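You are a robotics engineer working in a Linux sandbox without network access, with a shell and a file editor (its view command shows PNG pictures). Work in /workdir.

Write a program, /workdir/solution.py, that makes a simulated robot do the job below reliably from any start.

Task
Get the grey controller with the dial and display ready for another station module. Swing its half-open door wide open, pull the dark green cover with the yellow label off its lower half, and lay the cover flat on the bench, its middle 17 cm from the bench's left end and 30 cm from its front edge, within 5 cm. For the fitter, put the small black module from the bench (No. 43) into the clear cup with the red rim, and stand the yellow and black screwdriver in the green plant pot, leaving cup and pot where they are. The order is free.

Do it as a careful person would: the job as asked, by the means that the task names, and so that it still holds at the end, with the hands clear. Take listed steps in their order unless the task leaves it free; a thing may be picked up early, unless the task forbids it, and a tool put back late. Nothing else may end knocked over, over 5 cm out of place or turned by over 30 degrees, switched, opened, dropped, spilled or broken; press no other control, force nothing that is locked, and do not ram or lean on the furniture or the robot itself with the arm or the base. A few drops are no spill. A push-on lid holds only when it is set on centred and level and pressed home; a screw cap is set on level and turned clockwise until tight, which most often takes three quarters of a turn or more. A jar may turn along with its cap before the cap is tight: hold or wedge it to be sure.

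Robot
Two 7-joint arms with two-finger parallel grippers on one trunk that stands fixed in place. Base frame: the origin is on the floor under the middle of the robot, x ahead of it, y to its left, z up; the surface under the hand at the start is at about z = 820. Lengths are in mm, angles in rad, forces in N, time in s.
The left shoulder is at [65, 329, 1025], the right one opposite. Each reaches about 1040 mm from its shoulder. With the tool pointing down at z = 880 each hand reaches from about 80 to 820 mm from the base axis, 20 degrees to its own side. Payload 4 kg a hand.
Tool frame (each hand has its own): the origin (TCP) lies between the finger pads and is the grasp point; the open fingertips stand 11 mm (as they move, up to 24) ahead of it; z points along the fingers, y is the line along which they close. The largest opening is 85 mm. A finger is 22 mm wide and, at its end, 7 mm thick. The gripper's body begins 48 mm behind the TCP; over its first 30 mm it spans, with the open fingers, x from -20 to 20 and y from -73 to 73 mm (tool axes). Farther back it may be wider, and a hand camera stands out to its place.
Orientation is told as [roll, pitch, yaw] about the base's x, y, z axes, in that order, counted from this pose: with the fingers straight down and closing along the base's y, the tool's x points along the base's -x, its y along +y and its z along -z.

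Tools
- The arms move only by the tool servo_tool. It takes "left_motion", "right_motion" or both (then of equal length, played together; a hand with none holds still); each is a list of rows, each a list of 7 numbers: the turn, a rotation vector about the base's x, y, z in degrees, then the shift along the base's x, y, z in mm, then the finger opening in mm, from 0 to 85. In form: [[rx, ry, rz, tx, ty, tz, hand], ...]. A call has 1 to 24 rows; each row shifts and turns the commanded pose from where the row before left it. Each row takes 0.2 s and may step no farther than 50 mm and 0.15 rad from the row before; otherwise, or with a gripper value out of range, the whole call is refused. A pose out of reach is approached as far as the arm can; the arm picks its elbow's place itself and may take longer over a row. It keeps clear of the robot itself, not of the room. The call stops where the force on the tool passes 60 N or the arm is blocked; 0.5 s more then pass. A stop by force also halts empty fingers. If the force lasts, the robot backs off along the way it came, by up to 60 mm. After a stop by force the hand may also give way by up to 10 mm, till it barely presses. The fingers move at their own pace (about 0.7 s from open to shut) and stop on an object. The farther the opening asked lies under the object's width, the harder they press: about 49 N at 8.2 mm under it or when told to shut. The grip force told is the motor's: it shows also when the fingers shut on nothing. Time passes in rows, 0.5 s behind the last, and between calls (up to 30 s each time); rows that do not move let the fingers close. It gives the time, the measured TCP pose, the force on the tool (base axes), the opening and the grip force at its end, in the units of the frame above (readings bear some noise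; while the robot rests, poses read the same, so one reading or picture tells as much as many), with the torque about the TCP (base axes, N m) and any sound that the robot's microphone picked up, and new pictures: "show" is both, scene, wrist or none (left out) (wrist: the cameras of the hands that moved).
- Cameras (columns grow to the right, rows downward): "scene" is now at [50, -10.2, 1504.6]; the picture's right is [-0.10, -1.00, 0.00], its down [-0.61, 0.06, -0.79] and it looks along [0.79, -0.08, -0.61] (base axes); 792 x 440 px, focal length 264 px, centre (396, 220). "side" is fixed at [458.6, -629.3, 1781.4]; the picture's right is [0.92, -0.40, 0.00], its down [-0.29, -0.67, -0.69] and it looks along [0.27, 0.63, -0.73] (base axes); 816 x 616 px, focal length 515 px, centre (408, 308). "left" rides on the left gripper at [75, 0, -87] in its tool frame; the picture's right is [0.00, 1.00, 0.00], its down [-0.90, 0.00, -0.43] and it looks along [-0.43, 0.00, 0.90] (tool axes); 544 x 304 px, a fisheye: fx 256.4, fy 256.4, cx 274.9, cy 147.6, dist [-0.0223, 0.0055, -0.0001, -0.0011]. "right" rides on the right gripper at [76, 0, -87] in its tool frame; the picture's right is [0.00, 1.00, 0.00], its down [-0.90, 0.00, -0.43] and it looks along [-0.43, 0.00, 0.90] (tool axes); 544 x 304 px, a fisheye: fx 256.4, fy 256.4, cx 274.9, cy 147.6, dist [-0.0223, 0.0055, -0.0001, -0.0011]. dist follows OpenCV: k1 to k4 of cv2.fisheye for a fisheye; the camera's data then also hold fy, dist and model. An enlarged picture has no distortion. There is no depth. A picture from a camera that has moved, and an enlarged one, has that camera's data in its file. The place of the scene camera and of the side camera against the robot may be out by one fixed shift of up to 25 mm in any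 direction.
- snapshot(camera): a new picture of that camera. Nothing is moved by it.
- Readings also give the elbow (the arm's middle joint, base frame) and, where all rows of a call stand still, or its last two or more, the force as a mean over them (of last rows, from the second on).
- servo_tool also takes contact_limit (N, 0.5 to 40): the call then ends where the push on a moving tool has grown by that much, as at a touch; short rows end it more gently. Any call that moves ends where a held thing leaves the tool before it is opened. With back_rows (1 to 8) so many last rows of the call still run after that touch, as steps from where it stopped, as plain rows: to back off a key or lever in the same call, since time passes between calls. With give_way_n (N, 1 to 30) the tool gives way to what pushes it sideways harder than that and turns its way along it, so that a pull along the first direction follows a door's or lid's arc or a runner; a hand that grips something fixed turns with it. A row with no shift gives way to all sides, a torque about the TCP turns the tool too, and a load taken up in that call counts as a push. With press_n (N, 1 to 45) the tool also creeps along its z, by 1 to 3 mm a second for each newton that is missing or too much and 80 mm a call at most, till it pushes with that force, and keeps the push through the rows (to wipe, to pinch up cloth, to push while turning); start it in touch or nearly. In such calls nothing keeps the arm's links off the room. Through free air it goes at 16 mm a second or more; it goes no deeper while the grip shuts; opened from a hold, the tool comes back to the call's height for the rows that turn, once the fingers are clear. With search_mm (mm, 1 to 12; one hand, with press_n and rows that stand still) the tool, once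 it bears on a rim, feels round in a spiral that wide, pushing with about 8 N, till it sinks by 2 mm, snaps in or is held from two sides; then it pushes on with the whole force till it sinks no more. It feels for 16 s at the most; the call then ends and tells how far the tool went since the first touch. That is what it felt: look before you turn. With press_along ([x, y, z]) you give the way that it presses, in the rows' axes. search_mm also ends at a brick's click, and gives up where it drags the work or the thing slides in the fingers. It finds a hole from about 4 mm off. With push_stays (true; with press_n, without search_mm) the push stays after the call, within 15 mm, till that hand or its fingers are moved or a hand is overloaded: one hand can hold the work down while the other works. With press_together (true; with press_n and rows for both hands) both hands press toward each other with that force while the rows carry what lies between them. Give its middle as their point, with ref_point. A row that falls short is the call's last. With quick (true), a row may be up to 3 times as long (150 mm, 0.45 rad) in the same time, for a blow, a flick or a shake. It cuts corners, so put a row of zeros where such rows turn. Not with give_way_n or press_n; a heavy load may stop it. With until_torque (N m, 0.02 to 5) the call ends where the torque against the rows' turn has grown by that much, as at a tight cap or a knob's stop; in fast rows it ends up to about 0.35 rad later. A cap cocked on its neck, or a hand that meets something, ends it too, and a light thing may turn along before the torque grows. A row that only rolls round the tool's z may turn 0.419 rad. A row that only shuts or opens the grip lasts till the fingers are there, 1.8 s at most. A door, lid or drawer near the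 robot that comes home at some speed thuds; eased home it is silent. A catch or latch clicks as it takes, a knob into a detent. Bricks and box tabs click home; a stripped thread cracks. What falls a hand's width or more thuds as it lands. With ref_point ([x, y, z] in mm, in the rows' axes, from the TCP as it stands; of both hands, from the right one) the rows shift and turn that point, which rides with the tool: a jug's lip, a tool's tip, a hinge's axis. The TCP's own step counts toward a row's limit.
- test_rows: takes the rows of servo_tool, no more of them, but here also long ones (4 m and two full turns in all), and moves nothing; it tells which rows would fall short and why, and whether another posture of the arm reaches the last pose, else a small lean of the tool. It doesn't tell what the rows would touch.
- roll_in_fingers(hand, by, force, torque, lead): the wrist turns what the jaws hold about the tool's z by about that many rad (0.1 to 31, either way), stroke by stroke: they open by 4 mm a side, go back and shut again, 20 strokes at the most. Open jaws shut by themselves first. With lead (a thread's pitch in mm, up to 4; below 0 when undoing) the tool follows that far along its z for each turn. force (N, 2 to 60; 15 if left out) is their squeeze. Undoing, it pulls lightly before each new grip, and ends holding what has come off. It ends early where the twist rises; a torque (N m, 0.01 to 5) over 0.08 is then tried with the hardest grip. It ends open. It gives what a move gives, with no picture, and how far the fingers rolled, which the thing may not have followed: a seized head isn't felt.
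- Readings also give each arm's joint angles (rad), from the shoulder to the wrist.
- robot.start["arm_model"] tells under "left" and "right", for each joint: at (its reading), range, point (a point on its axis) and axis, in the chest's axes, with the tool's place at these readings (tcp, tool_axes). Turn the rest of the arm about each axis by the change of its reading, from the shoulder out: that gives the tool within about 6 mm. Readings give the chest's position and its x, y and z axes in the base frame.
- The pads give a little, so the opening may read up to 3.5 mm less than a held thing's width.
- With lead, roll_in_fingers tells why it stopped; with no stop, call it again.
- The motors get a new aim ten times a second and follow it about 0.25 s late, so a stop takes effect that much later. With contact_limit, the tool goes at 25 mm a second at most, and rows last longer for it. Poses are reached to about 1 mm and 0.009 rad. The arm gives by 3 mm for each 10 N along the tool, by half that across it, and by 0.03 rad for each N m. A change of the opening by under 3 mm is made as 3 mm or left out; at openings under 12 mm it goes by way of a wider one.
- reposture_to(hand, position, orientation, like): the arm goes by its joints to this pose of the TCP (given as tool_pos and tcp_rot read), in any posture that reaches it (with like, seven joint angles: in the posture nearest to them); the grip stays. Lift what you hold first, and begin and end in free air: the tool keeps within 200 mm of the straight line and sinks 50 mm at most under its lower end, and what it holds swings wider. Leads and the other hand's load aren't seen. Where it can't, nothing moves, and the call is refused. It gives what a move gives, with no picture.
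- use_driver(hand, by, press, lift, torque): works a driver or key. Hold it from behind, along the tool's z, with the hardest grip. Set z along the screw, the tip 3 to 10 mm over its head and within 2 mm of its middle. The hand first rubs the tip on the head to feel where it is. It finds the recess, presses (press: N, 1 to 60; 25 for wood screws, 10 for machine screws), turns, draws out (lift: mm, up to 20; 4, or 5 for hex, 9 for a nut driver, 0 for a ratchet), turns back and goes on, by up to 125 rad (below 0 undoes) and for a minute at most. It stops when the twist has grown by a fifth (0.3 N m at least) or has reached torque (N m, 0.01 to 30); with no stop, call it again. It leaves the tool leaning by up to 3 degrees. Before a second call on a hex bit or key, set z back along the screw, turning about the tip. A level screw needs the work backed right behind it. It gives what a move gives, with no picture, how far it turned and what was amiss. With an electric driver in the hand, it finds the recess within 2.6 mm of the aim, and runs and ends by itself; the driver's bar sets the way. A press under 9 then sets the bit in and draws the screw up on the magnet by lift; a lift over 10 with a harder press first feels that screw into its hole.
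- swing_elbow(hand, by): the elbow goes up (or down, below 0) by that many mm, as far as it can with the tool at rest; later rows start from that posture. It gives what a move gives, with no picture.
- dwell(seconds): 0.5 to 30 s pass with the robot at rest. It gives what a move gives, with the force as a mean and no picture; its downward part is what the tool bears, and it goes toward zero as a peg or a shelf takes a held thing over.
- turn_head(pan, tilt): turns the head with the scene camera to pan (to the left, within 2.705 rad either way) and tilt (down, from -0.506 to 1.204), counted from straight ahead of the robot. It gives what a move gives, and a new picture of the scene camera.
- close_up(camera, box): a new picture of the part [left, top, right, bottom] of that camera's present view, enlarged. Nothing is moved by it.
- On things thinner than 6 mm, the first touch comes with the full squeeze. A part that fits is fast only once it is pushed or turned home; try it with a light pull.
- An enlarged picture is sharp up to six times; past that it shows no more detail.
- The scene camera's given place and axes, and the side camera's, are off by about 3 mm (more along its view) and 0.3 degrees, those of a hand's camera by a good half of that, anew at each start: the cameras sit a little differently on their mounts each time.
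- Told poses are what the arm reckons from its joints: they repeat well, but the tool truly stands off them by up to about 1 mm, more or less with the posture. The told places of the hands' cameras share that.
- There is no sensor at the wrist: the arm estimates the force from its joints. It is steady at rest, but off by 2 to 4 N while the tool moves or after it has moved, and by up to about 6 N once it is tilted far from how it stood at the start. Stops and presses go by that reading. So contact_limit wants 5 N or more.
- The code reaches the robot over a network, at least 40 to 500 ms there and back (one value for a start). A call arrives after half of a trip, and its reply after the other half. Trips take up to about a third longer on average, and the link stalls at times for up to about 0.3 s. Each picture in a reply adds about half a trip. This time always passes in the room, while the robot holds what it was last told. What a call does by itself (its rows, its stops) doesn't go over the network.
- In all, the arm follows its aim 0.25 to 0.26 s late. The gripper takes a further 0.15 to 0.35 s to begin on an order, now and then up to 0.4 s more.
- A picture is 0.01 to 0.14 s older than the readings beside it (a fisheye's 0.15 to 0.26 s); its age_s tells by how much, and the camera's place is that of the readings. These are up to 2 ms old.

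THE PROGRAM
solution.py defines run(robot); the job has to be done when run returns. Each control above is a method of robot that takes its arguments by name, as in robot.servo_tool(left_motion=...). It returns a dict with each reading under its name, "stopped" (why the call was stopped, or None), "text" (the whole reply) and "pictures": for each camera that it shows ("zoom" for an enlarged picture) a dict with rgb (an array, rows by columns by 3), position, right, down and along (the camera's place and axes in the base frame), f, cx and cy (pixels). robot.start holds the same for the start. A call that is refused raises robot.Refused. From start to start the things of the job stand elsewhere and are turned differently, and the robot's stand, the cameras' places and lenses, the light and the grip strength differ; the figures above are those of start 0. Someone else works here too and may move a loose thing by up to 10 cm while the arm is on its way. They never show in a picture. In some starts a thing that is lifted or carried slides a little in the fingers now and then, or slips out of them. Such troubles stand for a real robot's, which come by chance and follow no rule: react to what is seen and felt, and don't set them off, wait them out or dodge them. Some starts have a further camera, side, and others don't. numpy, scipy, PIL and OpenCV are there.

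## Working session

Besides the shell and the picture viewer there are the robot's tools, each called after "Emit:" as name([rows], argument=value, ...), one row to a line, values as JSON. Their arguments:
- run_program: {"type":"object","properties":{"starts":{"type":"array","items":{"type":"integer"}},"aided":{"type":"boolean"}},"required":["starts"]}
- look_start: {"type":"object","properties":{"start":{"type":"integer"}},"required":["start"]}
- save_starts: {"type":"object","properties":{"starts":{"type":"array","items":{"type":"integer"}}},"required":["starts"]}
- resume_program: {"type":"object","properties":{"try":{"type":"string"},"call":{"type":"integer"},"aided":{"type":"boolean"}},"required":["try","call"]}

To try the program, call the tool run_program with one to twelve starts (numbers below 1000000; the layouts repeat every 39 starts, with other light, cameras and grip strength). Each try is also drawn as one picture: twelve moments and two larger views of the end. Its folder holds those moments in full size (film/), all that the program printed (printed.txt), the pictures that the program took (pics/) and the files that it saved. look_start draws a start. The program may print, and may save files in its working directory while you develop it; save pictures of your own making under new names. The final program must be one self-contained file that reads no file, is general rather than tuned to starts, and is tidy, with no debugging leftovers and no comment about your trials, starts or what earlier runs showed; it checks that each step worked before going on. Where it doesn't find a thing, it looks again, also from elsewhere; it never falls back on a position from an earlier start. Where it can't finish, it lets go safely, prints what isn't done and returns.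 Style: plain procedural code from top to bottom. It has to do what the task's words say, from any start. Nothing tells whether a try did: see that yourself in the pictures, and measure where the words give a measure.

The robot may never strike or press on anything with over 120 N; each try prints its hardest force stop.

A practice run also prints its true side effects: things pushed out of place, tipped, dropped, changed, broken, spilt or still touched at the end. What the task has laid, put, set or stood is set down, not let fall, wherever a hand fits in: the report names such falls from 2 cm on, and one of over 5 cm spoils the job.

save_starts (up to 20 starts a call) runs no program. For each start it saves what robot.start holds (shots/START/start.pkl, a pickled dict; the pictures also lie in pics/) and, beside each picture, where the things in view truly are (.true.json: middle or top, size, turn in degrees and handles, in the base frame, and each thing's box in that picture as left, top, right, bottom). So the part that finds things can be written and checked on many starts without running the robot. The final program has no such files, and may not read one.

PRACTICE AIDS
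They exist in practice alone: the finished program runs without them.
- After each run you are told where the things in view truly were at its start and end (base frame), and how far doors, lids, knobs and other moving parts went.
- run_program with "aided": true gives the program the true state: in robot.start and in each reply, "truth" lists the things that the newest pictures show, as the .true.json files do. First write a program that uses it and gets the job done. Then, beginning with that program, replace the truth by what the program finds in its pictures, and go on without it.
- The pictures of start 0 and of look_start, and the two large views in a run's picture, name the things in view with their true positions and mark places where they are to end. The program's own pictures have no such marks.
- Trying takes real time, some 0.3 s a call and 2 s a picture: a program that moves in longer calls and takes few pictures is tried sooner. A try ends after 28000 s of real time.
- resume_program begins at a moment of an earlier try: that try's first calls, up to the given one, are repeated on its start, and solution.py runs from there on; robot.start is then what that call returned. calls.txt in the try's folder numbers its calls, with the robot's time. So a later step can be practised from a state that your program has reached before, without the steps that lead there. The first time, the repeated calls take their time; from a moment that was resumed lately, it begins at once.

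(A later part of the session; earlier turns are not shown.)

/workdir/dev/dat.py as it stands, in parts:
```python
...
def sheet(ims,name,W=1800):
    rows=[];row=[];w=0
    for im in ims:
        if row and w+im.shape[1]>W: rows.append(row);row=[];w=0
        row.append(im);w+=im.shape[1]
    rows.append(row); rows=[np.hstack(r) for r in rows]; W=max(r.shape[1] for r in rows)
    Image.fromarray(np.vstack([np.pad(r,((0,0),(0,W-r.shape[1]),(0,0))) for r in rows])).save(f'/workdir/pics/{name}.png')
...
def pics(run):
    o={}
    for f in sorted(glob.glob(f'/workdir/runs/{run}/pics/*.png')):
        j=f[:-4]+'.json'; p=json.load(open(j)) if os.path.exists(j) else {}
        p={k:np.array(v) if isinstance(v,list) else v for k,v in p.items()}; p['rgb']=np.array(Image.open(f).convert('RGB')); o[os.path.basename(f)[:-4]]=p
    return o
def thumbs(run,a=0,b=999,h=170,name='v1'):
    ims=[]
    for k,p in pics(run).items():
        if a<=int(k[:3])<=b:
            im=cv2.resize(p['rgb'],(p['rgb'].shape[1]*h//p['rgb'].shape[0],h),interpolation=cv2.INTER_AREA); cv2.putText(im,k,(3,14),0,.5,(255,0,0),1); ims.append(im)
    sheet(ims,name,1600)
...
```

View /workdir/runs/026_start223/film.png

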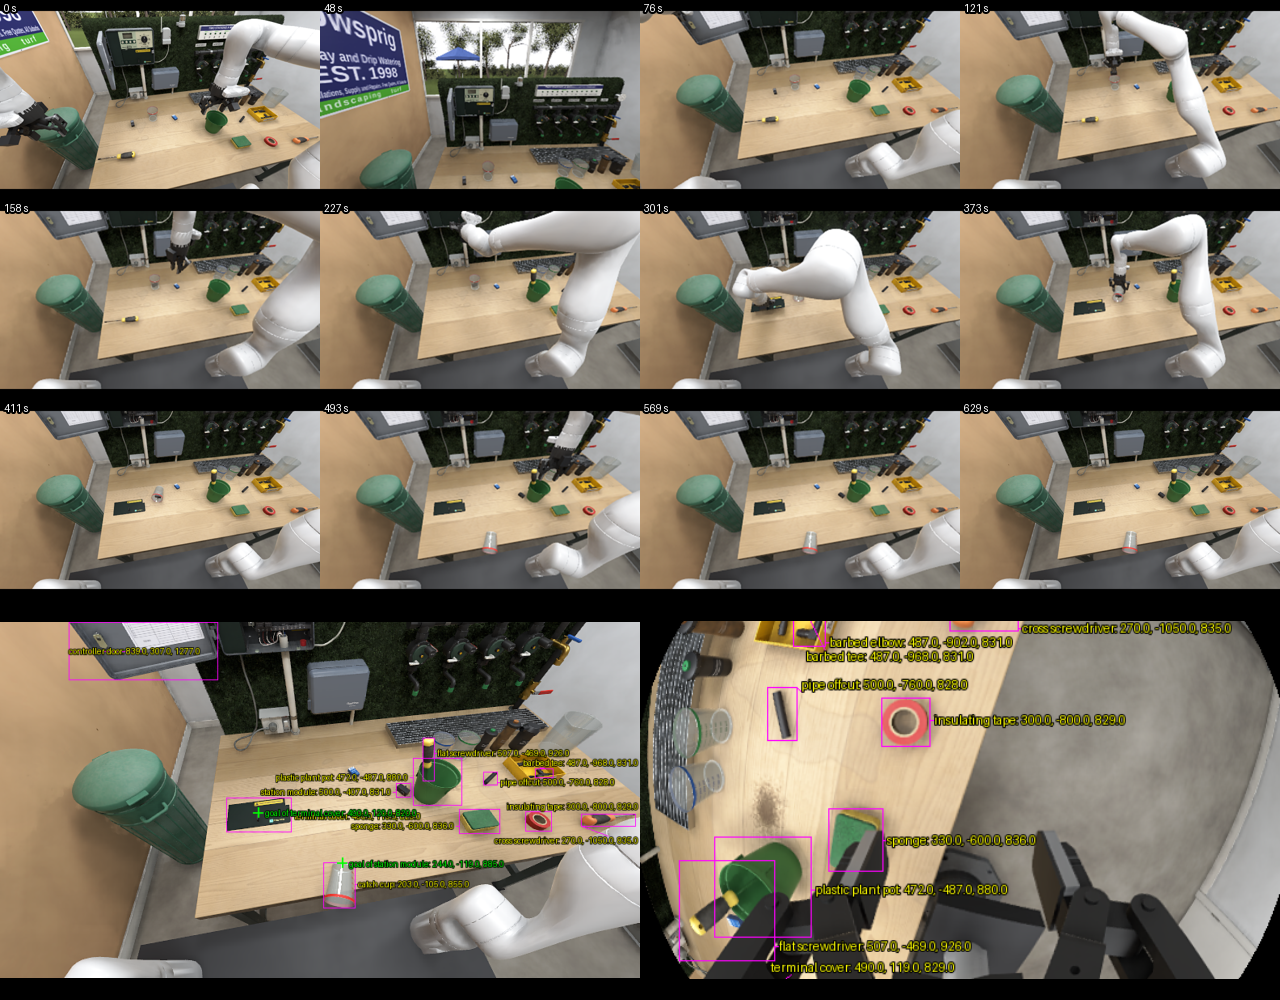

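```bash
cd /workdir/dev; ls ../runs/026_start223/pics/*.png | xargs -n1 basename | tr '\n' ' '; python3 -W ignore -c "
from dat import *
thumbs('026_start223',8,36,170)"; cat ../src/e_survey.py
```

```text
000_left.png 000_right.png 000_scene.png 000_side.png 007_scene.png 008_scene.png 009_zoom.png 010_zoom.png 019_right.png 020_zoom.png 027_scene.png 028_scene.png 029_zoom.png 046_scene.png 047_zoom.png 048_scene.png 049_zoom.png 050_zoom.png 057_right.png 058_zoom.png 066_right.png 067_scene.png 068_zoom.png 079_scene.png 080_zoom.png 081_scene.png 082_zoom.png 090_right.png 099_scene.png 100_zoom.png 109_scene.png 110_zoom.png 111_scene.png 112_zoom.png 113_scene.png 114_zoom.png 122_right.png 123_zoom.png 138_scene.png 139_zoom.png 140_scene.png 141_zoom.png 147_right.png 148_zoom.png 164_scene.png 165_zoom.png 166_scene.png 167_zoom.png 168_scene.png 169_zoom.png 170_zoom.png 175_right.png 176_zoom.png 181_scene.png 182_zoom.png 183_zoom.png 189_right.png 190_zoom.png 199_scene.png 200_zoom.png 201_zoom.png 206_right.png 207_zoom.png 215_scene.png 216_zoom.png 217_zoom.png 222_right.png 223_zoom.png 232_scene.png 233_zoom.png 234_zoom.png 237_left.png 242_left.png 248_right.png 253_right.png 259_left.png 262_scene.png 263_zoom.png 266_left.png 271_right.png 277_right.png 282_left.png 286_scene.png 287_zoom.png 288_scene.png 289_zoom.png 292_left.png 297_right.png 303_right.png 308_left.png 

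# ---------------------------------------------------------------- looking round

def on_bench(from_front, from_left, height=0.0):
    return placed([from_front, -from_left, height], things["bench"])


def bench_yaw():
    return bearing(things["bench"][1][:, 0])


def work_area(farthest=870):
    """The window on the bench top that the arms reach, up to some distance ahead."""
    corner = things["bench"][0]
    return np.array([corner[0], -680]), np.array([farthest, corner[1] + 15])


def remember(name, pose):
    """Notes where a loose thing is, or with None that this isn't known."""
    things[name] = pose
    room.pop(name, None)
    if pose is not None:
        points = placed(SHAPES[name], pose)
        middle, length, width, yaw = footprint(points)
        middle[2], half_height = (points[:, 2].min() + points[:, 2].max()) / 2, np.ptp(points[:, 2]) / 2
        radius = 0 if name == "cover" else width / 2
        room[name] = solid(middle, [length / 2 - radius, width / 2 - radius, half_height], yaw, radius)


def remember_fixtures(door_angle, door_margin=25):
    """Notes the room that the bench, the board behind it and the controller's door take up."""
    door = door_pose(things["mount"], door_angle)
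    room["bench"] = solid(on_bench(400, 800, -400), [400, 800, 400], bench_yaw())
    room["board"] = solid(placed([450, 0, -90], things["mount"]), [105, 800, 400], bench_yaw())
    room["door"] = solid(placed([152, 0, -54], door), [155, door_margin, 125], bearing(door[1][:, 0]))


def park():
    """Takes both arms aside. Tells whether they got there."""
    def parked(hand):
        return np.abs(reading(hand, "joint angles") - PARKED).max() < 0.3

    for hand in 3 * HANDS:
        if not parked(hand) and not take_posture(hand, PARKED):
            move(hand, [raised(backed(tool_pose(hand), 40), 30)], 15)
    return all(map(parked, HANDS))


def reach(options, touching=(), watched=None):
    """Brings an arm to the start of the best of some routes. Gives that option and the hand, or None."""
    options = list(options)
    for _ in range(3):
        choice = choose(options, touching, watched=watched)
        if choice is None:
            break
        option, hand, posture = choice
        start = option[1][0]
        take_posture(hand, posture)
        if np.linalg.norm(tool_pose(hand)[0] - start[0]) < 150 and choose([option], touching, hand):
            if apart(tool_pose(hand), start) < 3 or move(hand, [start]):
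                return option, hand
        options = [other for other in options if apart(other[1][0], start) > 1]
        park()
    return None


def first_found(finds):
    return next((find for find in finds if find is not None), None)


def head_close_up(place, half_size):
    return enlarge("scene", face(place), place + block([-half_size] * 3, [half_size] * 3))


def look_for_bench():
    return first_found(find_bench(face(np.array([x, y, BENCH_Z]))) for x, y in ((450, 0), (350, 150), (350, -150)))


def look_for_mount():
    """The pose of the cover on the controller, as the head sees it, or None."""
    axes = axes_from(-heading(bench_yaw()), heading(bench_yaw() - 90))
    for from_left in (320, 0, 700):
        place = on_bench(700, from_left, 400)
        picture = face(place)
        for guess in guess_covers(enlarge("scene", picture, place + block([0, -380, -220], [0, 380, 220])), axes):
            pose = find_cover(enlarge("scene", picture, placed(1.2 * COVER, guess)), guess)
            if pose is not None:
                return pose
    return None


def controller_views(mount):
    """Yields hands and their pictures of the controller and the inside of its door."""
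    aim = placed([-40, 40, 0], mount)
    for distance in (225, 290):
        there = reach((abs(way - 30) / 10, [backed((aim, leaning(bench_yaw() + way, 100)), distance)])
                      for way in (10, 20, 30, 40, 50))
        if there:
            yield there[1], look(there[1])
        park()


def get_bearings():
    """Finds the bench, the controller and its door. Tells whether that worked."""
    room["trunk"] = solid([0, 0, 800], [0, 0, 800], radius=130)
    room["stand"] = solid([0, 0, 400], [160, 420, 400])
    room["unseen"] = solid([900, 0, 475], [750, 2000, 475])
    room["board"] = solid([1060, 0, 1000], [500, 2000, 1000])
    park()
    things["bench"] = look_for_bench()
    if things["bench"] is None:
        return False
    learn_colour_casts(level_grid(work_area(), BENCH_Z)[20::5, :-30:5])
    things["mount"] = by_head = look_for_mount()
    if by_head is None:
        return False
    remember_fixtures(80, door_margin=50)
    for hand, picture in controller_views(by_head):
        by_hand = find_cover(enlarge(hand, picture, placed(1.4 * COVER, by_head)), by_head)
        if by_hand is not None:
            # A hand's camera is placed more exactly than the head's.
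            state["head shift"] = by_hand[0] - by_head[0]
            state["door angle"] = find_door(picture, by_hand)
            park()
            things["mount"], things["bench"] = by_hand, look_for_bench() or things["bench"]
            del room["unseen"]
            return True
    return False


def views():
    """Yields cameras and their pictures of the bench: the head's, then the hands' from several places."""
    yield "scene", face(np.array([480, -80, BENCH_Z]))
    into_the_cup = [(things["cup"][0], 220)] if things.get("cup") else []
    for place, distance in into_the_cup + [(np.array([x, y, BENCH_Z]), 330) for x in (600, 340) for y in (150, -250)]:
        there = reach((tilt / 3 + abs(way) / 30, [backed((place, leaning(way, tilt)), distance)])
                      for way in (-60, -30, 0, 30, 60) for tilt in (10, 20, 30))
        if there:
            yield there[1], look(there[1])
        park()


def look_for_module(camera, picture, overview):
    """The module's pose, from close-ups of what looks like it in an overview, or None."""
    cup, screwdriver = things.get("cup"), things.get("screwdriver")
    fits = []
    for guess in guess_modules(overview, work_area())[:8]:
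        sight = unit(guess - overview["position"])
        if screwdriver and np.linalg.norm(np.cross(screwdriver[0] - guess, sight)) < 30:
            continue
        if cup and np.linalg.norm((guess - cup[0])[:2]) < 25:
            fits.append(((guess, np.eye(3)), 0.55))
        elif find_module(overview, guess)[1] > 0.1:
            fits.append(find_module(enlarge(camera, picture, guess + block([-50] * 3, [50] * 3)), guess))
    pose, fit = max(fits, key=lambda pair: pair[1], default=(None, 0))
    return pose if fit > 0.39 else None


def survey(*names):
    """Finds cup, pot and the things named anew, with the arms aside."""
    park()
    missing = ["cup", "pot", "screwdriver", *(set(names) - {"screwdriver"})]
    for camera, picture in views():
        overview = picture
        if camera == "scene":
            low, high = work_area(1270)  # far enough to show tall things whole
            overview = enlarge(camera, picture, block([*low, BENCH_Z], [*high, BENCH_Z]))
            state["free spots"] = find_free_spots(overview, work_area())
        finders = {"cup": lambda: find_cup(overview, work_area()),
                   "pot": lambda: find_pot(overview, work_area()),
                   "module": lambda: look_for_module(camera, picture, overview),
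                   "screwdriver": lambda: find_screwdriver(overview, work_area(), things.get("pot")),
                   "cover": lambda: find_laid_cover(overview, work_area(things["mount"][0][0] + 30))}
        for name in list(missing):
            pose = finders[name]()
            if pose is not None:
                remember(name, pose)
                missing.remove(name)
        if not set(missing) & {"cup", "pot", *names}:
            break
    things.update(dict.fromkeys(missing))
    park()
```

```bash
cd /workdir/dev; python3 -W ignore -c "
from dat import *
thumbs('026_start223',113,176,250)"
```

```text
(no output)
```

View /workdir/pics/v1.png

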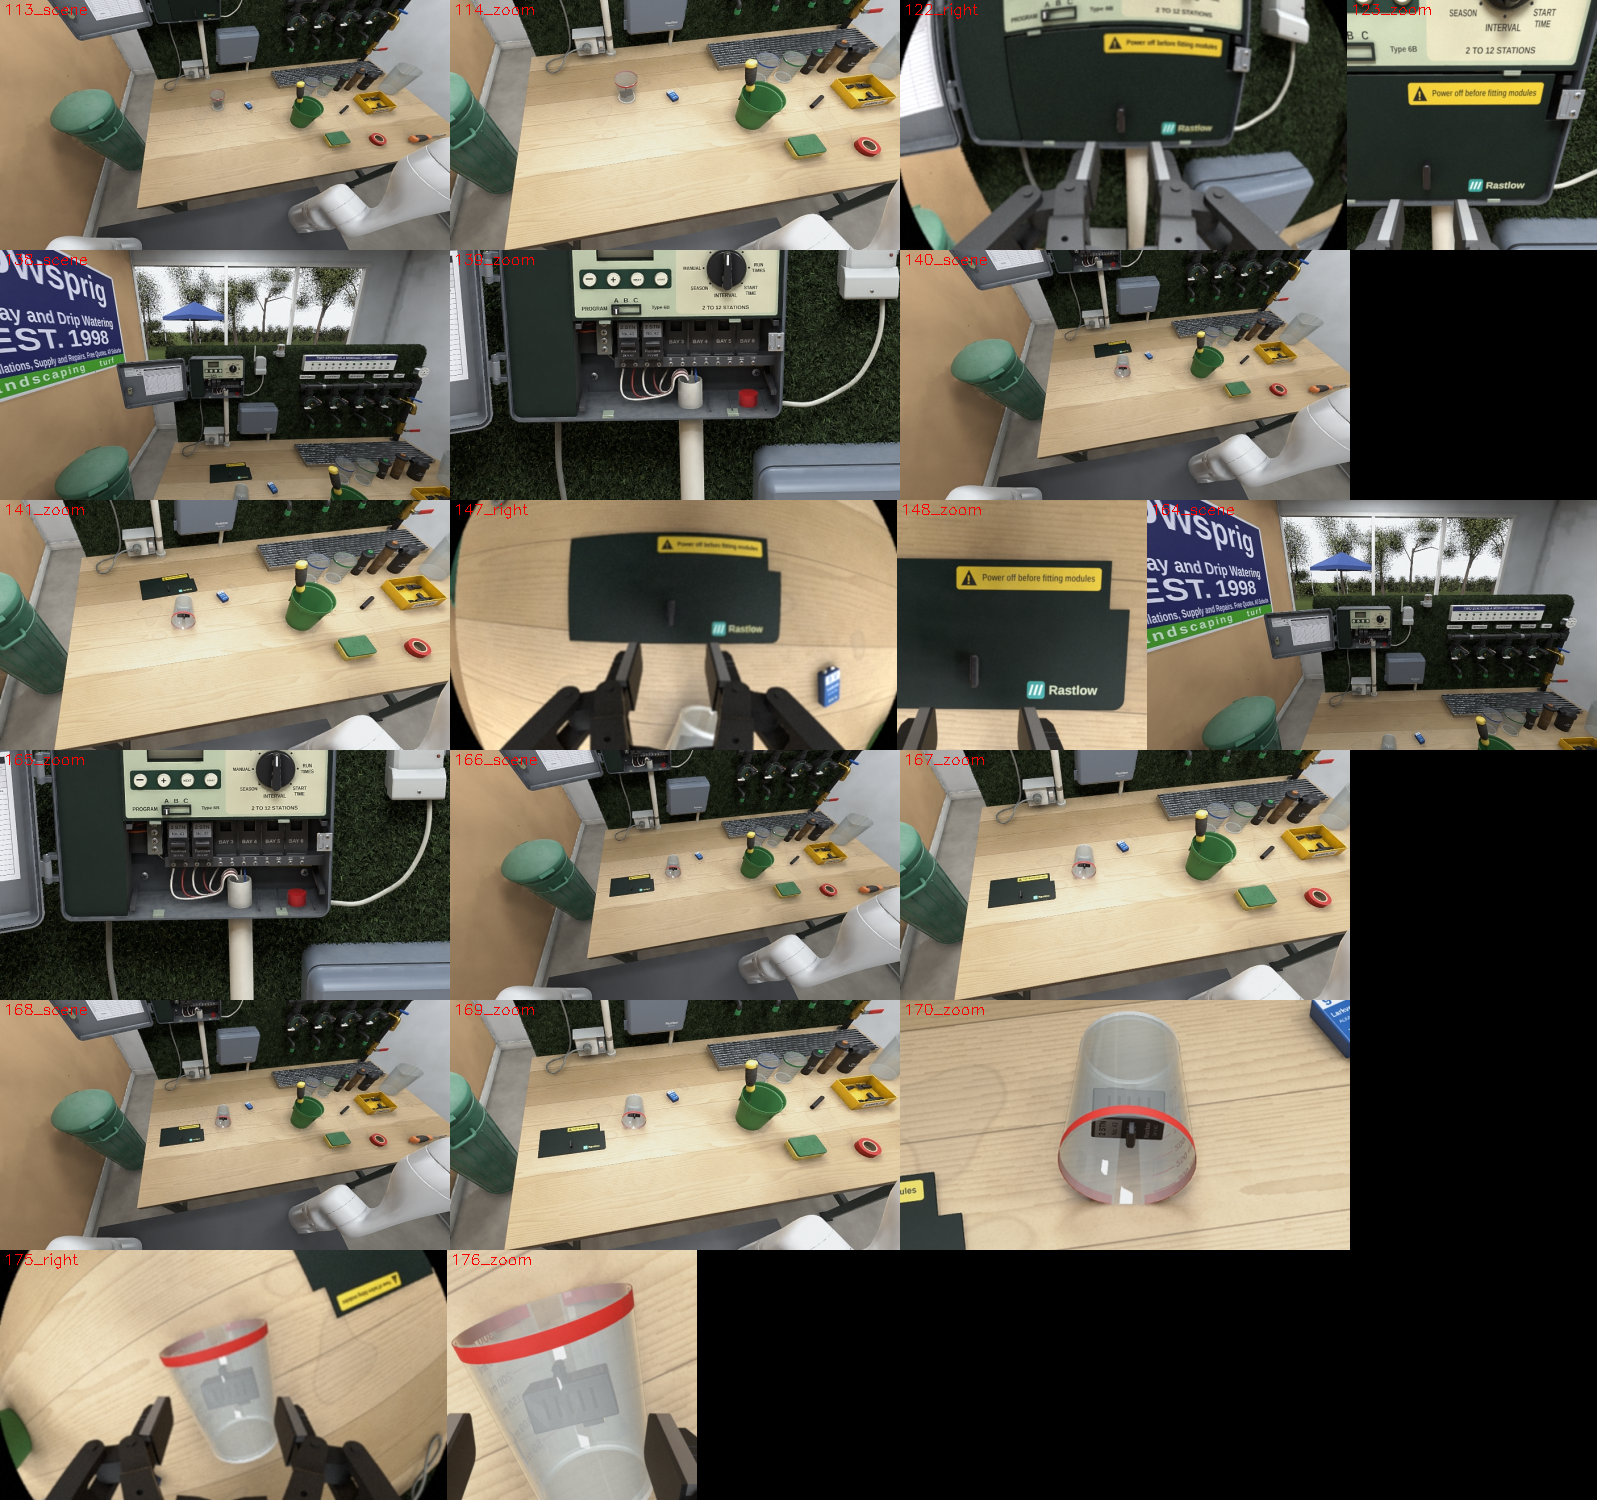

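View /workdir/runs/026_start219/film.png

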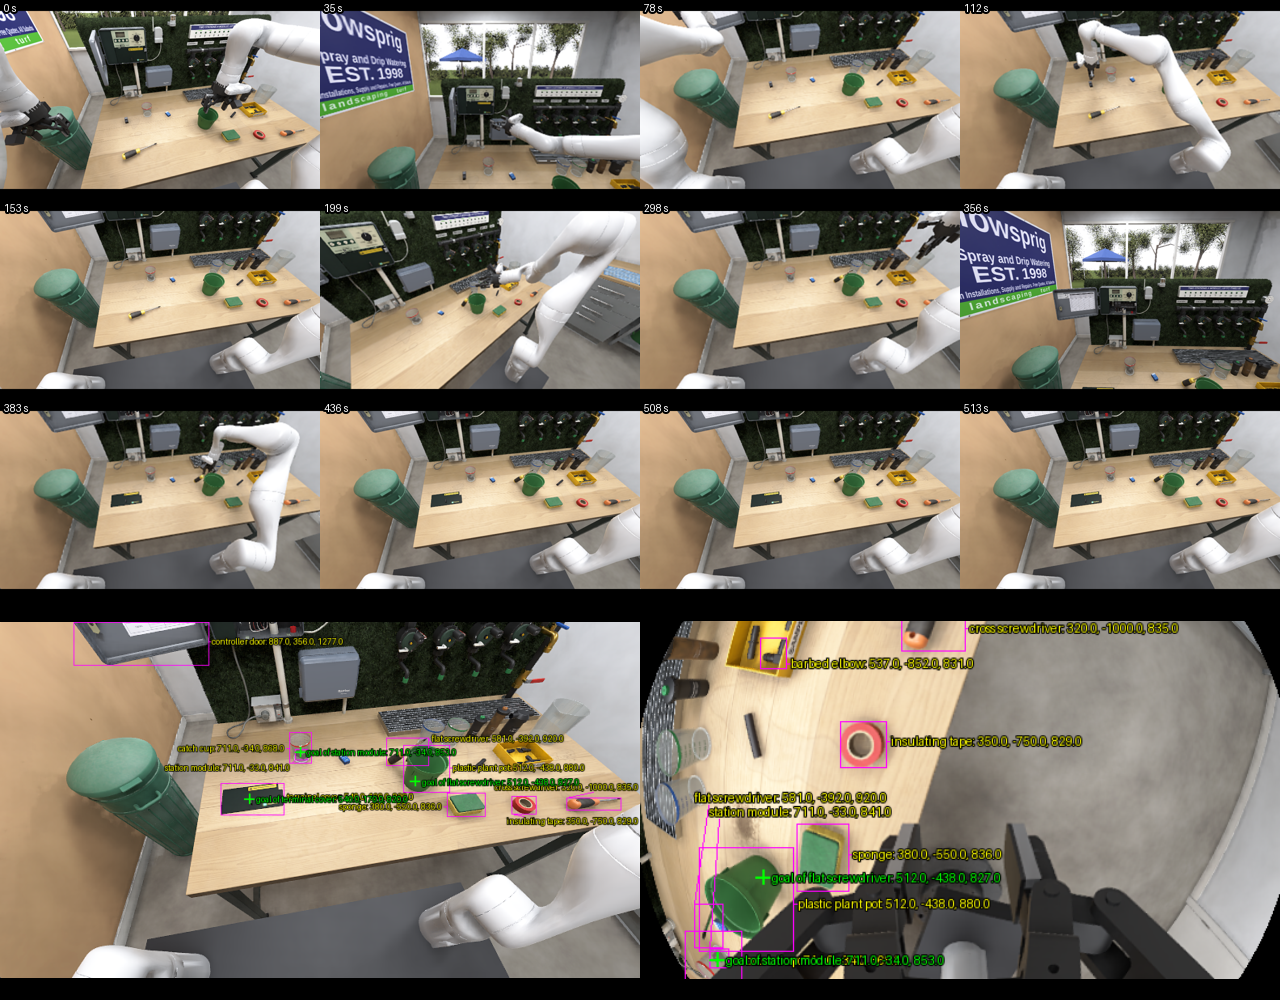

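```bash
cd /workdir; ls runs/026_start219/pics/*.png | xargs -n1 basename | tr '\n' ' '; awk '{printf "%s:%s:%s ", $1,$2,substr($4,1,4)}' runs/026_start219/calls.txt | cut -c600-3200
```

```text
000_left.png 000_right.png 000_scene.png 000_side.png 008_scene.png 009_scene.png 010_zoom.png 011_zoom.png 021_right.png 022_zoom.png 029_scene.png 030_scene.png 031_zoom.png 048_scene.png 049_zoom.png 050_scene.png 051_zoom.png 052_zoom.png 060_right.png 061_zoom.png 070_right.png 071_scene.png 072_zoom.png 083_scene.png 084_zoom.png 085_scene.png 086_zoom.png 093_right.png 102_scene.png 103_zoom.png 112_scene.png 113_zoom.png 119_right.png 123_scene.png 124_zoom.png 130_right.png 140_scene.png 141_zoom.png 147_right.png 157_scene.png 158_zoom.png 159_scene.png 160_zoom.png 161_scene.png 162_zoom.png 167_left.png 168_zoom.png 184_scene.png 185_zoom.png 186_scene.png 187_zoom.png 188_scene.png 189_zoom.png 190_scene.png 191_zoom.png 196_right.png 206_scene.png 207_zoom.png 212_right.png 222_scene.png 223_zoom.png 228_right.png 238_scene.png 239_zoom.png 244_right.png 254_scene.png 255_zoom.png 256_scene.png 257_zoom.png 258_scene.png 259_zoom.png 3.7:serv 48:116.2:serv 49:117.8:serv 50:119.1:serv 51:124.7:serv 52:128.3:serv 53:128.5:snap 54:129.9:turn 55:130.1:clos 56:132.4:serv 57:137.6:serv 58:139.1:serv 59:140.5:serv 60:143.4:serv 61:145.0:serv 62:148.5:repo 63:152.1:repo 64:153.4:turn 65:153.6:clos 66:155.7:turn 67:155.9:clos 68:162.9:repo 69:164.2:repo 70:166.2:repo 71:167.7:serv 72:168.9:serv 73:169.1:snap 74:170.8:serv 75:173.2:serv 76:175.1:serv 77:176.5:serv 78:182.1:serv 79:185.9:serv 80:187.5:turn 81:187.7:clos 82:189.3:serv 83:192.8:serv 84:194.2:serv 85:195.9:serv 86:198.9:serv 87:205.4:repo 88:207.8:repo 89:209.3:turn 90:209.6:clos 91:217.4:repo 92:219.6:repo 93:222.0:serv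 94:223.3:serv 95:223.4:snap 96:225.3:serv 97:228.5:repo 98:230.7:repo 99:231.8:turn 100:232.1:clos 101:241.1:repo 102:244.4:repo 103:245.6:serv 104:246.8:serv 105:247.0:snap 106:248.1:serv 107:250.6:serv 108:252.2:serv 109:253.5:serv 110:255.0:serv 111:257.4:serv 112:261.4:repo 113:265.8:repo 114:266.9:turn 115:267.2:clos 116:276.7:repo 117:279.7:repo 118:280.8:serv 119:282.0:serv 120:282.2:snap 121:283.4:serv 122:285.8:serv 123:287.4:serv 124:288.9:serv 125:290.6:serv 126:293.0:serv 127:297.9:repo 128:301.5:repo 129:302.6:turn 130:302.9:clos 131:305.5:turn 132:305.8:clos 133:307.4:turn 134:307.7:clos 135:315.8:repo 136:320.0:repo 137:321.7:serv 138:323.0:serv 139:323.1:snap 140:323.3:clos 141:324.5:serv 142:327.9:serv 143:328.8:serv 144:330.4:serv 145:332.3:serv 146:335.6:serv 147:339.0:serv 148:342.0:serv 149:343.5:serv 150:344.9:serv 151:348.2:serv 152:351.6:repo 153:354.8:repo 154:356.4:turn 155:356.7:clos 156:358.3:turn 157:358.6:clos 158:360.9:turn 159:361.2:clos 160:363.3:turn 161:363.5:clos 162:373.0:repo 163:376.5:repo 164:377.6:serv 165:378.9:serv 166:379.0:snap 167:380.2:serv 168:382.6:serv 169:384.3:serv 170:385.7:serv 171:387.2:serv 172:389.6:serv 173:394.9:repo 174:398.2:repo 175:399.3:turn 176:399.6:clos 177:409.6:repo 178:412.8:repo 179:413.9:serv 180:415.1:serv 181:415.3:snap 182:416.5:serv 183:418.9:serv 184:420.6:serv 185:422.2:serv 186:423.7:serv 187:426.1:serv 188:431.2:repo 189:434.8:repo 190:436.0:turn 191:436.2:clos 192:446.1:repo 193:449.1:repo 194:450.2:serv 195:451.4:serv 196:451.6:snap 197:452.7:serv 198:455.2:serv 199:456.8:serv 200:458.1:serv 201:459.8:serv 202:462.2:serv 203:466.8:repo 204:470.7:repo 205:471.9:turn 206:472.1:clos 207:481.9:repo 208:485.1:repo 209:486.2:serv 210:487.5:serv 211:487.6:snap 212:488.8:serv 213:491.3:serv 214:492.9:serv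 215:494.4:serv 216:495.8:serv 217:498.3:serv 218:502.9:repo 219:506.8:repo 220:507.9:turn 221:508.2:clos 222:510.9:turn 223:511.1:clos 224:
```

```bash
cd /workdir/dev; python3 -W ignore -c "
from dat import *
P=pics('026_start219')
ims=[]
for k in ['093_right','103_zoom','113_zoom','119_right','130_right','147_right']:
    im=P[k]['rgb']
    if k=='113_zoom':
        h,w=im.shape[:2]; im=im[int(h*.15):int(h*.6),int(w*.42):int(w*.8)]
    im=cv2.resize(im,(im.shape[1]*400//im.shape[0],400),interpolation=cv2.INTER_CUBIC); cv2.putText(im,k,(3,14),0,.5,(255,0,0),1); ims.append(im)
sheet(ims,'v1',1500)
"
```

```text
(no output)
```

View /workdir/pics/v1.png

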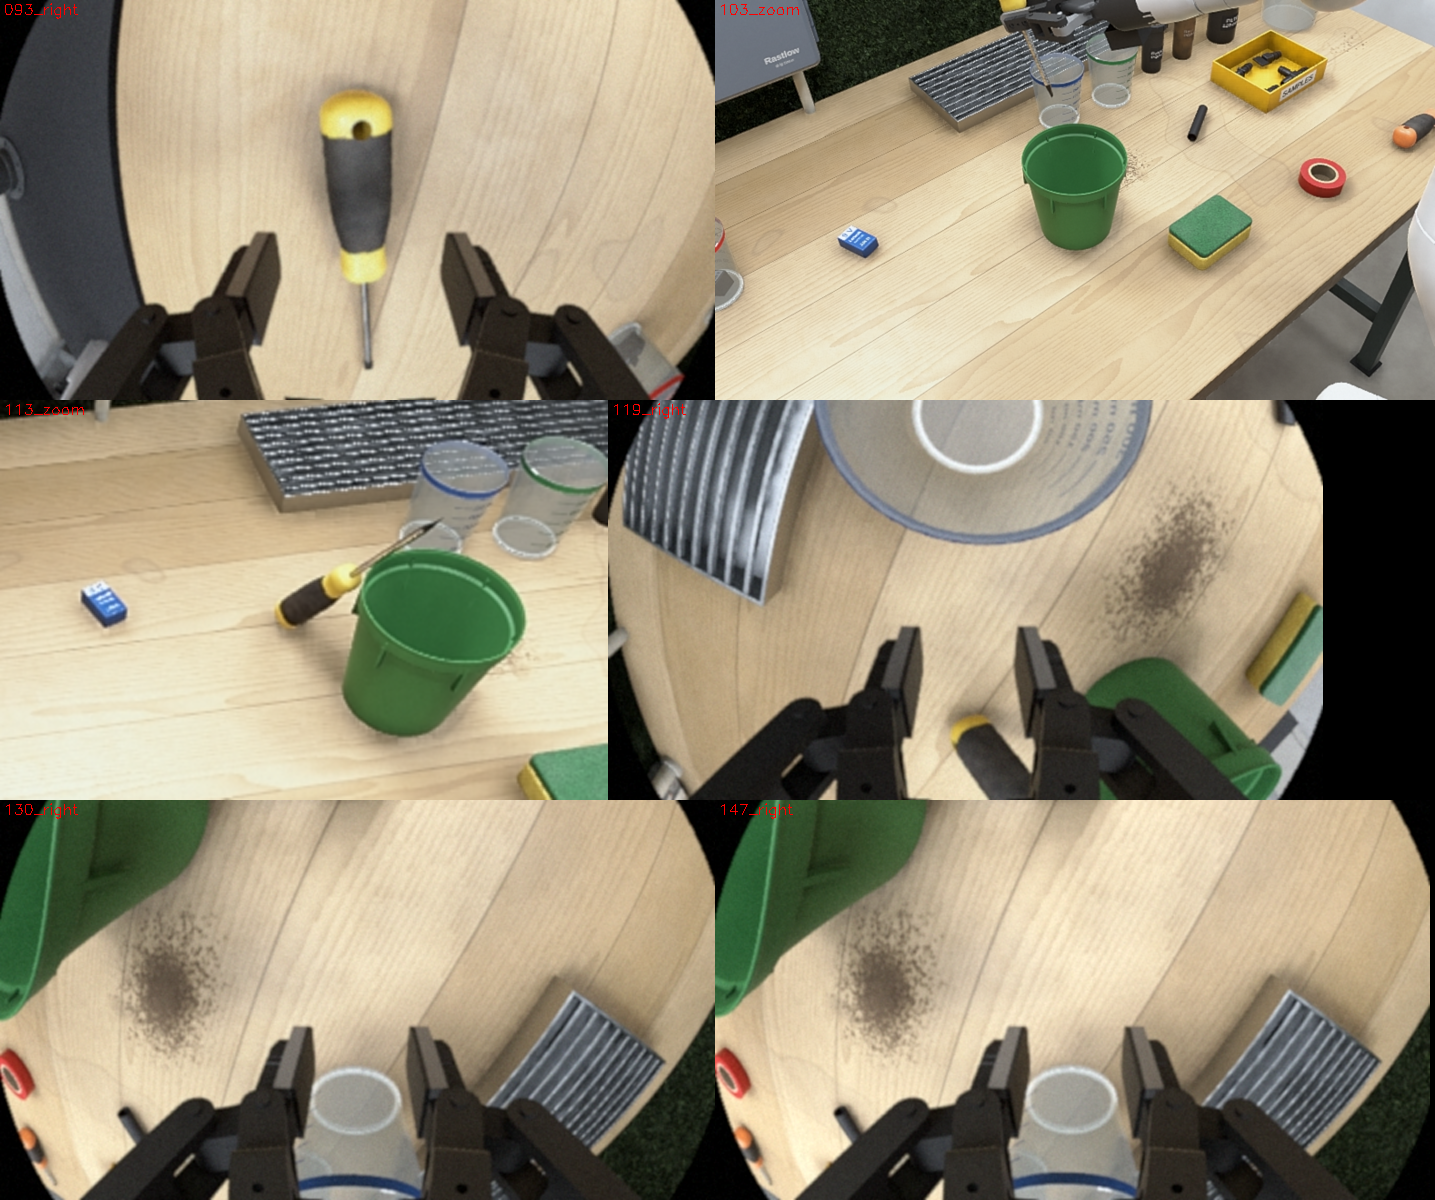

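```bash
cd /workdir; cat dev/show.py; cmp solution.py dev/final_v3.py && echo same; cat src/d_find.py
```

```text
def run(robot):
    s = robot.start
    print({k: s[k] for k in s if any(w in k for w in ("tool_pos", "tcp_rot", "width", "force", "stopped", "time", "heard"))})
same


# ---------------------------------------------------------------- the things

# The cover, from the middle of its face: x to the right, y up, z out of the face.
COVER = block([-106, -52.5, -3], [106, 52.5, 0])
COVER_LABEL = block([-14, 30.8, 0], [86, 46.2, 0])
COVER_LOGO = block([36.7, -45, 0], [49.3, -32.4, 0])
COVER_FIN = np.array([0, -24.5, 0])
DOOR_HINGE = np.array([-190, 0, 4])
# The module, from its middle: x toward its label's end, z up through its ridge.
MODULE = block([-22, -11, -13], [22, 11, 9.5])
MODULE_LABEL = block([4.5, -8.5, 9.5], [18, 8.5, 9.5])
MODULE_RIDGE = block([-4.5, -8, 9.5], [0.1, 8, 18])
MODULE_FOOT = block([4, -7, -17], [15, 7, -13])
# The height of its middle, its roll and its pitch: on an end, on a side, on its ridge, on its foot.
MODULE_STANCES = ((22, 0, 90), (22, 0, -90), (11, 90, 0), (11, -90, 0), (17, 180, 20), (17, 180, -20), (17, 0, -10))
# The screwdriver, from the middle of its black grip: z toward its tip.
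DRIVER_GRIP = rings((-33, 16), (8, 16), (33, 12))
DRIVER_CAP = rings((-49, 10), (-44, 15), (-34, 16))
DRIVER_NECK = rings((34, 12), (50, 13), (55, 10))
DRIVER_SHAFT = rings((58, 3), (166, 3))
DRIVER_TIP = 166.0
POT = rings((0, 46), (104, 62), (120, 65))
CUP_HEIGHT, CUP_RADIUS = 95.0, 40.0
SHAPES = {"cup": rings((0, 31), (CUP_HEIGHT, CUP_RADIUS)), "pot": POT, "module": MODULE,
          "cover": np.linspace(COVER[[1, 3, 7, 5]], COVER[[3, 7, 5, 1]], 8, endpoint=False).reshape(-1, 3),
          "screwdriver": rings((-45, 16), (0, 16), (55, 13), (110, 3), (DRIVER_TIP, 3))[::5]}


def around(place, reach):
    return place[:2] - reach, place[:2] + reach


def find_bench(picture):
    """The pose of the bench top's front left corner, x along its left end, or None."""
    light, places = from_above(picture, "light", ([100, -600], [800, 700]), BENCH_Z)
    rise_ahead, rise_left = np.gradient(cv2.GaussianBlur(light, (0, 0), 2))
    edges = [(places[step > 0.02], step[step > 0.02].clip(0, 0.06)) for step in (rise_ahead, -rise_left)]
    fits = []
    for axes in turn(UP, np.arange(-20, 20, 0.2)):
        votes = [np.convolve(np.bincount((spots @ across + 1000.5).astype(int), steps, 3000), np.hanning(9), "same")
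                 for (spots, steps), across in zip(edges, axes.T)]
        fits.append((np.max(votes, 1), (axes @ [*(np.argmax(votes, 1) - 1000), BENCH_Z], axes)))
    strengths, corner = max(fits, key=lambda fit: fit[0].sum())
    note("bench", strengths)
    return corner if strengths.min() > 30 else None


def find_free_spots(picture, window):
    """Places on the bench with a hand's length of bare wood all round."""
    bare, places = from_above(picture, "bare", window, BENCH_Z)
    margin = ndimage.distance_transform_edt(np.pad(tidied(bare > 0.5, 5, 1), 1))[1:-1, 1:-1]
    return places[::40, ::40][margin[::40, ::40] > 120]


def cover_marks(picture):
    """The pixels of the yellow patches in a picture, and those of the teal ones."""
    red, green, blue = cv2.split(cv2.GaussianBlur(picture["rgb"].astype(np.float32), (0, 0), 0.7))
    marks = []
    for strength in (np.minimum(red, green) - 1.3 * blue, np.minimum(green, blue) - 1.3 * red):
        peak = cv2.dilate(strength, np.ones((11, 11)))
        mask = tidied((strength > peak / 2) & (peak > 22), 5, 1)
        marks.append([np.column_stack(patch[::-1]) for patch in patches(mask, 30)[:25]])
    return marks


def outline_measures(pixels):
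    """An outline's centre, and its half length along columns and rows if it lies about level."""
    moments = cv2.moments(cv2.convexHull(pixels.astype(np.float32)))
    column, row, wide, skew = (moments[key] / (moments["m00"] + 1e-6) for key in ("m10", "m01", "mu20", "mu11"))
    return np.array([column, row, np.sqrt(3 * wide), skew * np.sqrt(3 / (wide + 1e-6))])


def guess_covers(picture, axes):
    """Rough poses of an upright cover with these axes: one for each yellow strip on a dark ground."""
    guesses = []
    for pixels in cover_marks(picture)[0]:
        column, row, half_length, _ = outline_measures(pixels)
        sight = sight_line(picture, (column, row))
        label = COVER_LABEL - COVER_LABEL.mean(0)
        at_a_metre = outline_measures(project(picture, placed(label, (picture["position"] + 1000 * sight, axes))))
        distance = 1000 * at_a_metre[2] / (half_length + 0.5)
        pose = (picture["position"] + distance * sight - axes @ COVER_LABEL.mean(0), axes)
        ground = cv2.getRectSubPix(picture["rgb"], (5, 5), project(picture, pose[0]).tolist())
        if 500 < distance < 1500 and np.ptp(pixels[:, 1]) < 0.7 * half_length and ground.mean() < 90:
            guesses.append(pose)
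    return guesses


def find_cover(picture, guess):
    """The cover's pose near a guess, from its label and logo in a close-up, or None."""
    def pose_of(values):
        return guess[0] + values[:3], guess[1] @ Rotation.from_rotvec(values[3:], degrees=True).as_matrix()

    def misfit(values, seen):
        pose = pose_of(values)
        label, logo = (outline_measures(project(picture, placed(mark, pose))) for mark in (COVER_LABEL, COVER_LOGO))
        return np.r_[(np.r_[label, logo[:2]] - seen) * 50 / seen[2], values[3:]]

    labels, logos = cover_marks(picture)
    fits = [optimize.least_squares(misfit, np.ones(6), diff_step=0.01, max_nfev=30,
                                   args=[np.r_[outline_measures(label) + [0, 0, 0.5, 0], outline_measures(logo)[:2]]])
            for label in labels[:4] for logo in logos[:4]]
    fits = [fit for fit in fits if fit.cost < 4 and np.linalg.norm(fit.x[:3]) < 150]
    return pose_of(min(fits, key=lambda fit: fit.cost).x) if fits else None


def find_laid_cover(picture, window):
    """The pose of the cover if it lies on the bench with its label up, or None."""
    dark, places = from_above(picture, "dark", window, BENCH_Z + 3)
    yellow = from_above(picture, "yellow", window, BENCH_Z + 3)[0]
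    for patch in patches(tidied(dark > 0.5, 23, 61), 14000):
        middle, length, width, yaw = footprint(places[patch])
        for axes in turn(UP, [yaw, yaw + 180]):
            spots = placed(np.linspace([0, 38.5, 0], [80, 38.5, 0], 30), (middle, axes)) - places[0, 0]
            labelled = ndimage.map_coordinates(cv2.dilate(yellow, np.ones((9, 9))), spots.T[:2], order=1).mean() > 0.6
            if labelled and 185 < length < 250 and 80 < width < 140:
                tint = tints(picture)
                parts = [(COVER, 2 * (tint["dark"] + tint["yellow"]) - 1), (COVER_LABEL, 6 * tint["yellow"] - 3)]
                return fit_outline(picture, parts, lambda v: (middle + [v[0], v[1], 0], turn(UP, v[2]) @ axes),
                                   [[0, 0, 0]], [3, 3, 2])[0]
    return None


def door_pose(mount, angle):
    """The door's pose at the height of the cover's middle: x from the hinge outward, y to its outside."""
    yaw = bearing(mount[1][:, 0]) - angle
    return placed(DOOR_HINGE, mount), np.column_stack([heading(yaw), heading(yaw - 90), -UP])


def find_door(picture, mount):
    """How many degrees the door is open, from the white sheet inside it, or None."""
    light = np.log(cv2.GaussianBlur(picture["rgb"].min(2).astype(np.float32), (0, 0), 0.7) + 10)

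    def border(margin):
        near, far, top, bottom = 25.5 - margin, 208 + margin, -130.5 - margin, 10 + margin
        corners = np.array([[near, 15, top], [far, 15, top], [far, 15, bottom], [near, 15, bottom]])
        return np.linspace(corners, np.roll(corners, 1, 0), 20).reshape(-1, 3)

    def contrast(angle):
        bands = np.array([border(margin) for margin in (-1, -3, -5, -7, 1, 3, 5, 7)])
        values = sampled(picture, light, placed(bands, door_pose(mount, angle)))
        return np.clip(values[:4] - values[4:], -0.4, 0.4).mean()

    angle = max(np.arange(30, 171, 0.5), key=contrast)
    return angle if contrast(angle) > 0.15 else None


def find_cup(picture, window):
    """The pose of the foot of the cup with the red rim, or None."""
    red, places = from_above(picture, "red", window, BENCH_Z + CUP_HEIGHT - 3)
    off_rim = np.hypot(*np.mgrid[-52:53, -52:53]) - (CUP_RADIUS - 0.7)
    rim, beside = np.exp(-(off_rim / 1.8) ** 2), np.exp(-((np.abs(off_rim) - 9) / 2) ** 2)
    match = cv2.filter2D(red, -1, rim / rim.sum() - beside / beside.sum(), borderType=cv2.BORDER_CONSTANT)
    best = np.unravel_index(match.argmax(), match.shape)
    note("cup", match[best])
    return (np.array([*places[best][:2], BENCH_Z]), np.eye(3)) if match[best] > 0.2 else None


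def find_pot(picture, window):
    """The pose of the green pot's foot, or None."""
    green, places = from_above(picture, "green", window, BENCH_Z + 70)
    tint = tints(picture)
    weights = tint["green"] - tint["warm"] * (1 - tint["yellow"])
    for patch in patches(tidied(green > 0.5, 9, 15), 6000)[:3]:
        pose, _, means = fit_outline(picture, [(POT, weights)], lambda v: (np.array([*v, BENCH_Z]), np.eye(3)),
                                     [places[patch].mean(0)[:2]], [10, 10])
        note("pot", means)
        if means[0] > 0.45:
            return pose
    return None


def find_screwdriver(picture, window, pot=None):
    """The screwdriver's pose, lying on the bench or leaning on the pot's rim, or None."""
    def lying(values):
        return np.array([*values[:2], BENCH_Z + 15.5]), axes_from(heading(values[2]), UP)

    def standing(values):
        axes = leaning(values[0], np.clip(values[1], 8, 45))
        at_rim = pot[0] + [*np.clip(values[2:], -6, 6), 118] - 61 * heading(values[0]) + 13 * axes[:, 0]
        return backed((at_rim, axes), DRIVER_TIP + (at_rim[2] - BENCH_Z - 2) / axes[2, 2])

    tint = tints(picture)
    bright = np.maximum(tint["yellow"], 0.9 * tint["glare"])
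    black = 0.2 + (0.1 + 0.7 * tint["dark"] - 1.3 * np.maximum(tint["warm"], tint["green"])) * (1 - bright)
    yellow = 2 * bright - 1 + tint["dark"]
    shaft_width = 3 + int(12 * picture["f"] / (picture["position"][2] - BENCH_Z))
    thin = 3.0 * tidied(tint["bare"], shaft_width, 1) - 4 * tint["bare"]
    parts = [(DRIVER_GRIP, black), (DRIVER_CAP, yellow), (DRIVER_NECK, yellow), (DRIVER_SHAFT, thin)]
    seen, places = from_above(picture, "yellow", window, BENCH_Z + 15.5)
    fits = []
    for patch in patches(tidied(seen > 0.5, 7, 5), 120):
        middle, length, _, _ = footprint(places[patch])
        for to_grip in (41, -45) if length < 60 else ():
            guesses = [[*(middle + to_grip * heading(way))[:2], way] for way in range(0, 360, 3)]
            fits.append(fit_outline(picture, parts, lying, guesses, [4, 4, 3]))
    fits.sort(key=lambda fit: -fit[2].sum())
    if pot is not None:
        guesses = [[way, lean, 0, 0] for way in range(0, 360, 10) for lean in (15, 25, 38)]
        fit = fit_outline(picture, parts[:3], standing, guesses, [6, 4, 2, 2])
        fits.insert(sum(other[1] > 1.5 * fit[1] for other in fits), fit)
    for pose, _, means in fits:
        ends = [share_of(picture, "yellow", placed(part, pose)) for part in (DRIVER_CAP, DRIVER_NECK)]
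        note("driver", pose[0], means, np.array(ends))
        if means[0] > 0.22 and means.sum() > 0 and sum(ends) > 0.35:
            return pose
    return None


def guess_modules(picture, window):
    """The places of dark patches of about the module's size."""
    dark, places = from_above(picture, "dark", window, BENCH_Z + 14)
    prints = [footprint(places[patch]) for patch in patches(tidied(dark > 0.5, 5, 11), 350)]
    return [middle for middle, length, width, _ in prints if length < 90 and width < 65]


def find_module(picture, guess):
    """The module's pose near a place, on its foot or tumbled, and how well that fits, up to 1."""
    tint = tints(picture)
    body = 0.2 + 0.8 * tint["dark"] - 1.2 * np.maximum(tint["warm"], tint["green"]) * (1 - tint["dark"])
    label = 1 - 1.5 * tint["dark"] - 2 * tint["warm"]
    whole = np.array([MODULE, MODULE_RIDGE, MODULE_FOOT])
    fits = []
    for height, roll, pitch in MODULE_STANCES:
        tipped = turn([0, 1, 0], pitch) @ turn([1, 0, 0], roll)

        def pose_of(values):
            return np.array([*values[:2], BENCH_Z + height]), turn(UP, values[2]) @ tipped

        parts = [(whole, body), (MODULE_LABEL, label)] if tipped[2, 2] > 0.9 else [(whole, body)]
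        guesses = itertools.product(guess[0] + [-6, 0, 6], guess[1] + [-6, 0, 6], range(0, 360, 20))
        fits.append(fit_outline(picture, parts, pose_of, guesses, [3, 3, 8]))
        guess = fits[-1][0][0]
    pose, _, means = max(fits, key=lambda fit: (fit[2].min() > 0.3, fit[1]))
    inside, nearby = (scale ** 2 * share_of(picture, "dark", placed(scale * MODULE, pose)) for scale in (1.1, 2))
    note("module", pose[0], [(round(f[1]), f[2]) for f in fits], round(nearby - inside, 2))
    return pose, min(means[0], 0.7) - 1.5 * (nearby - inside)
```

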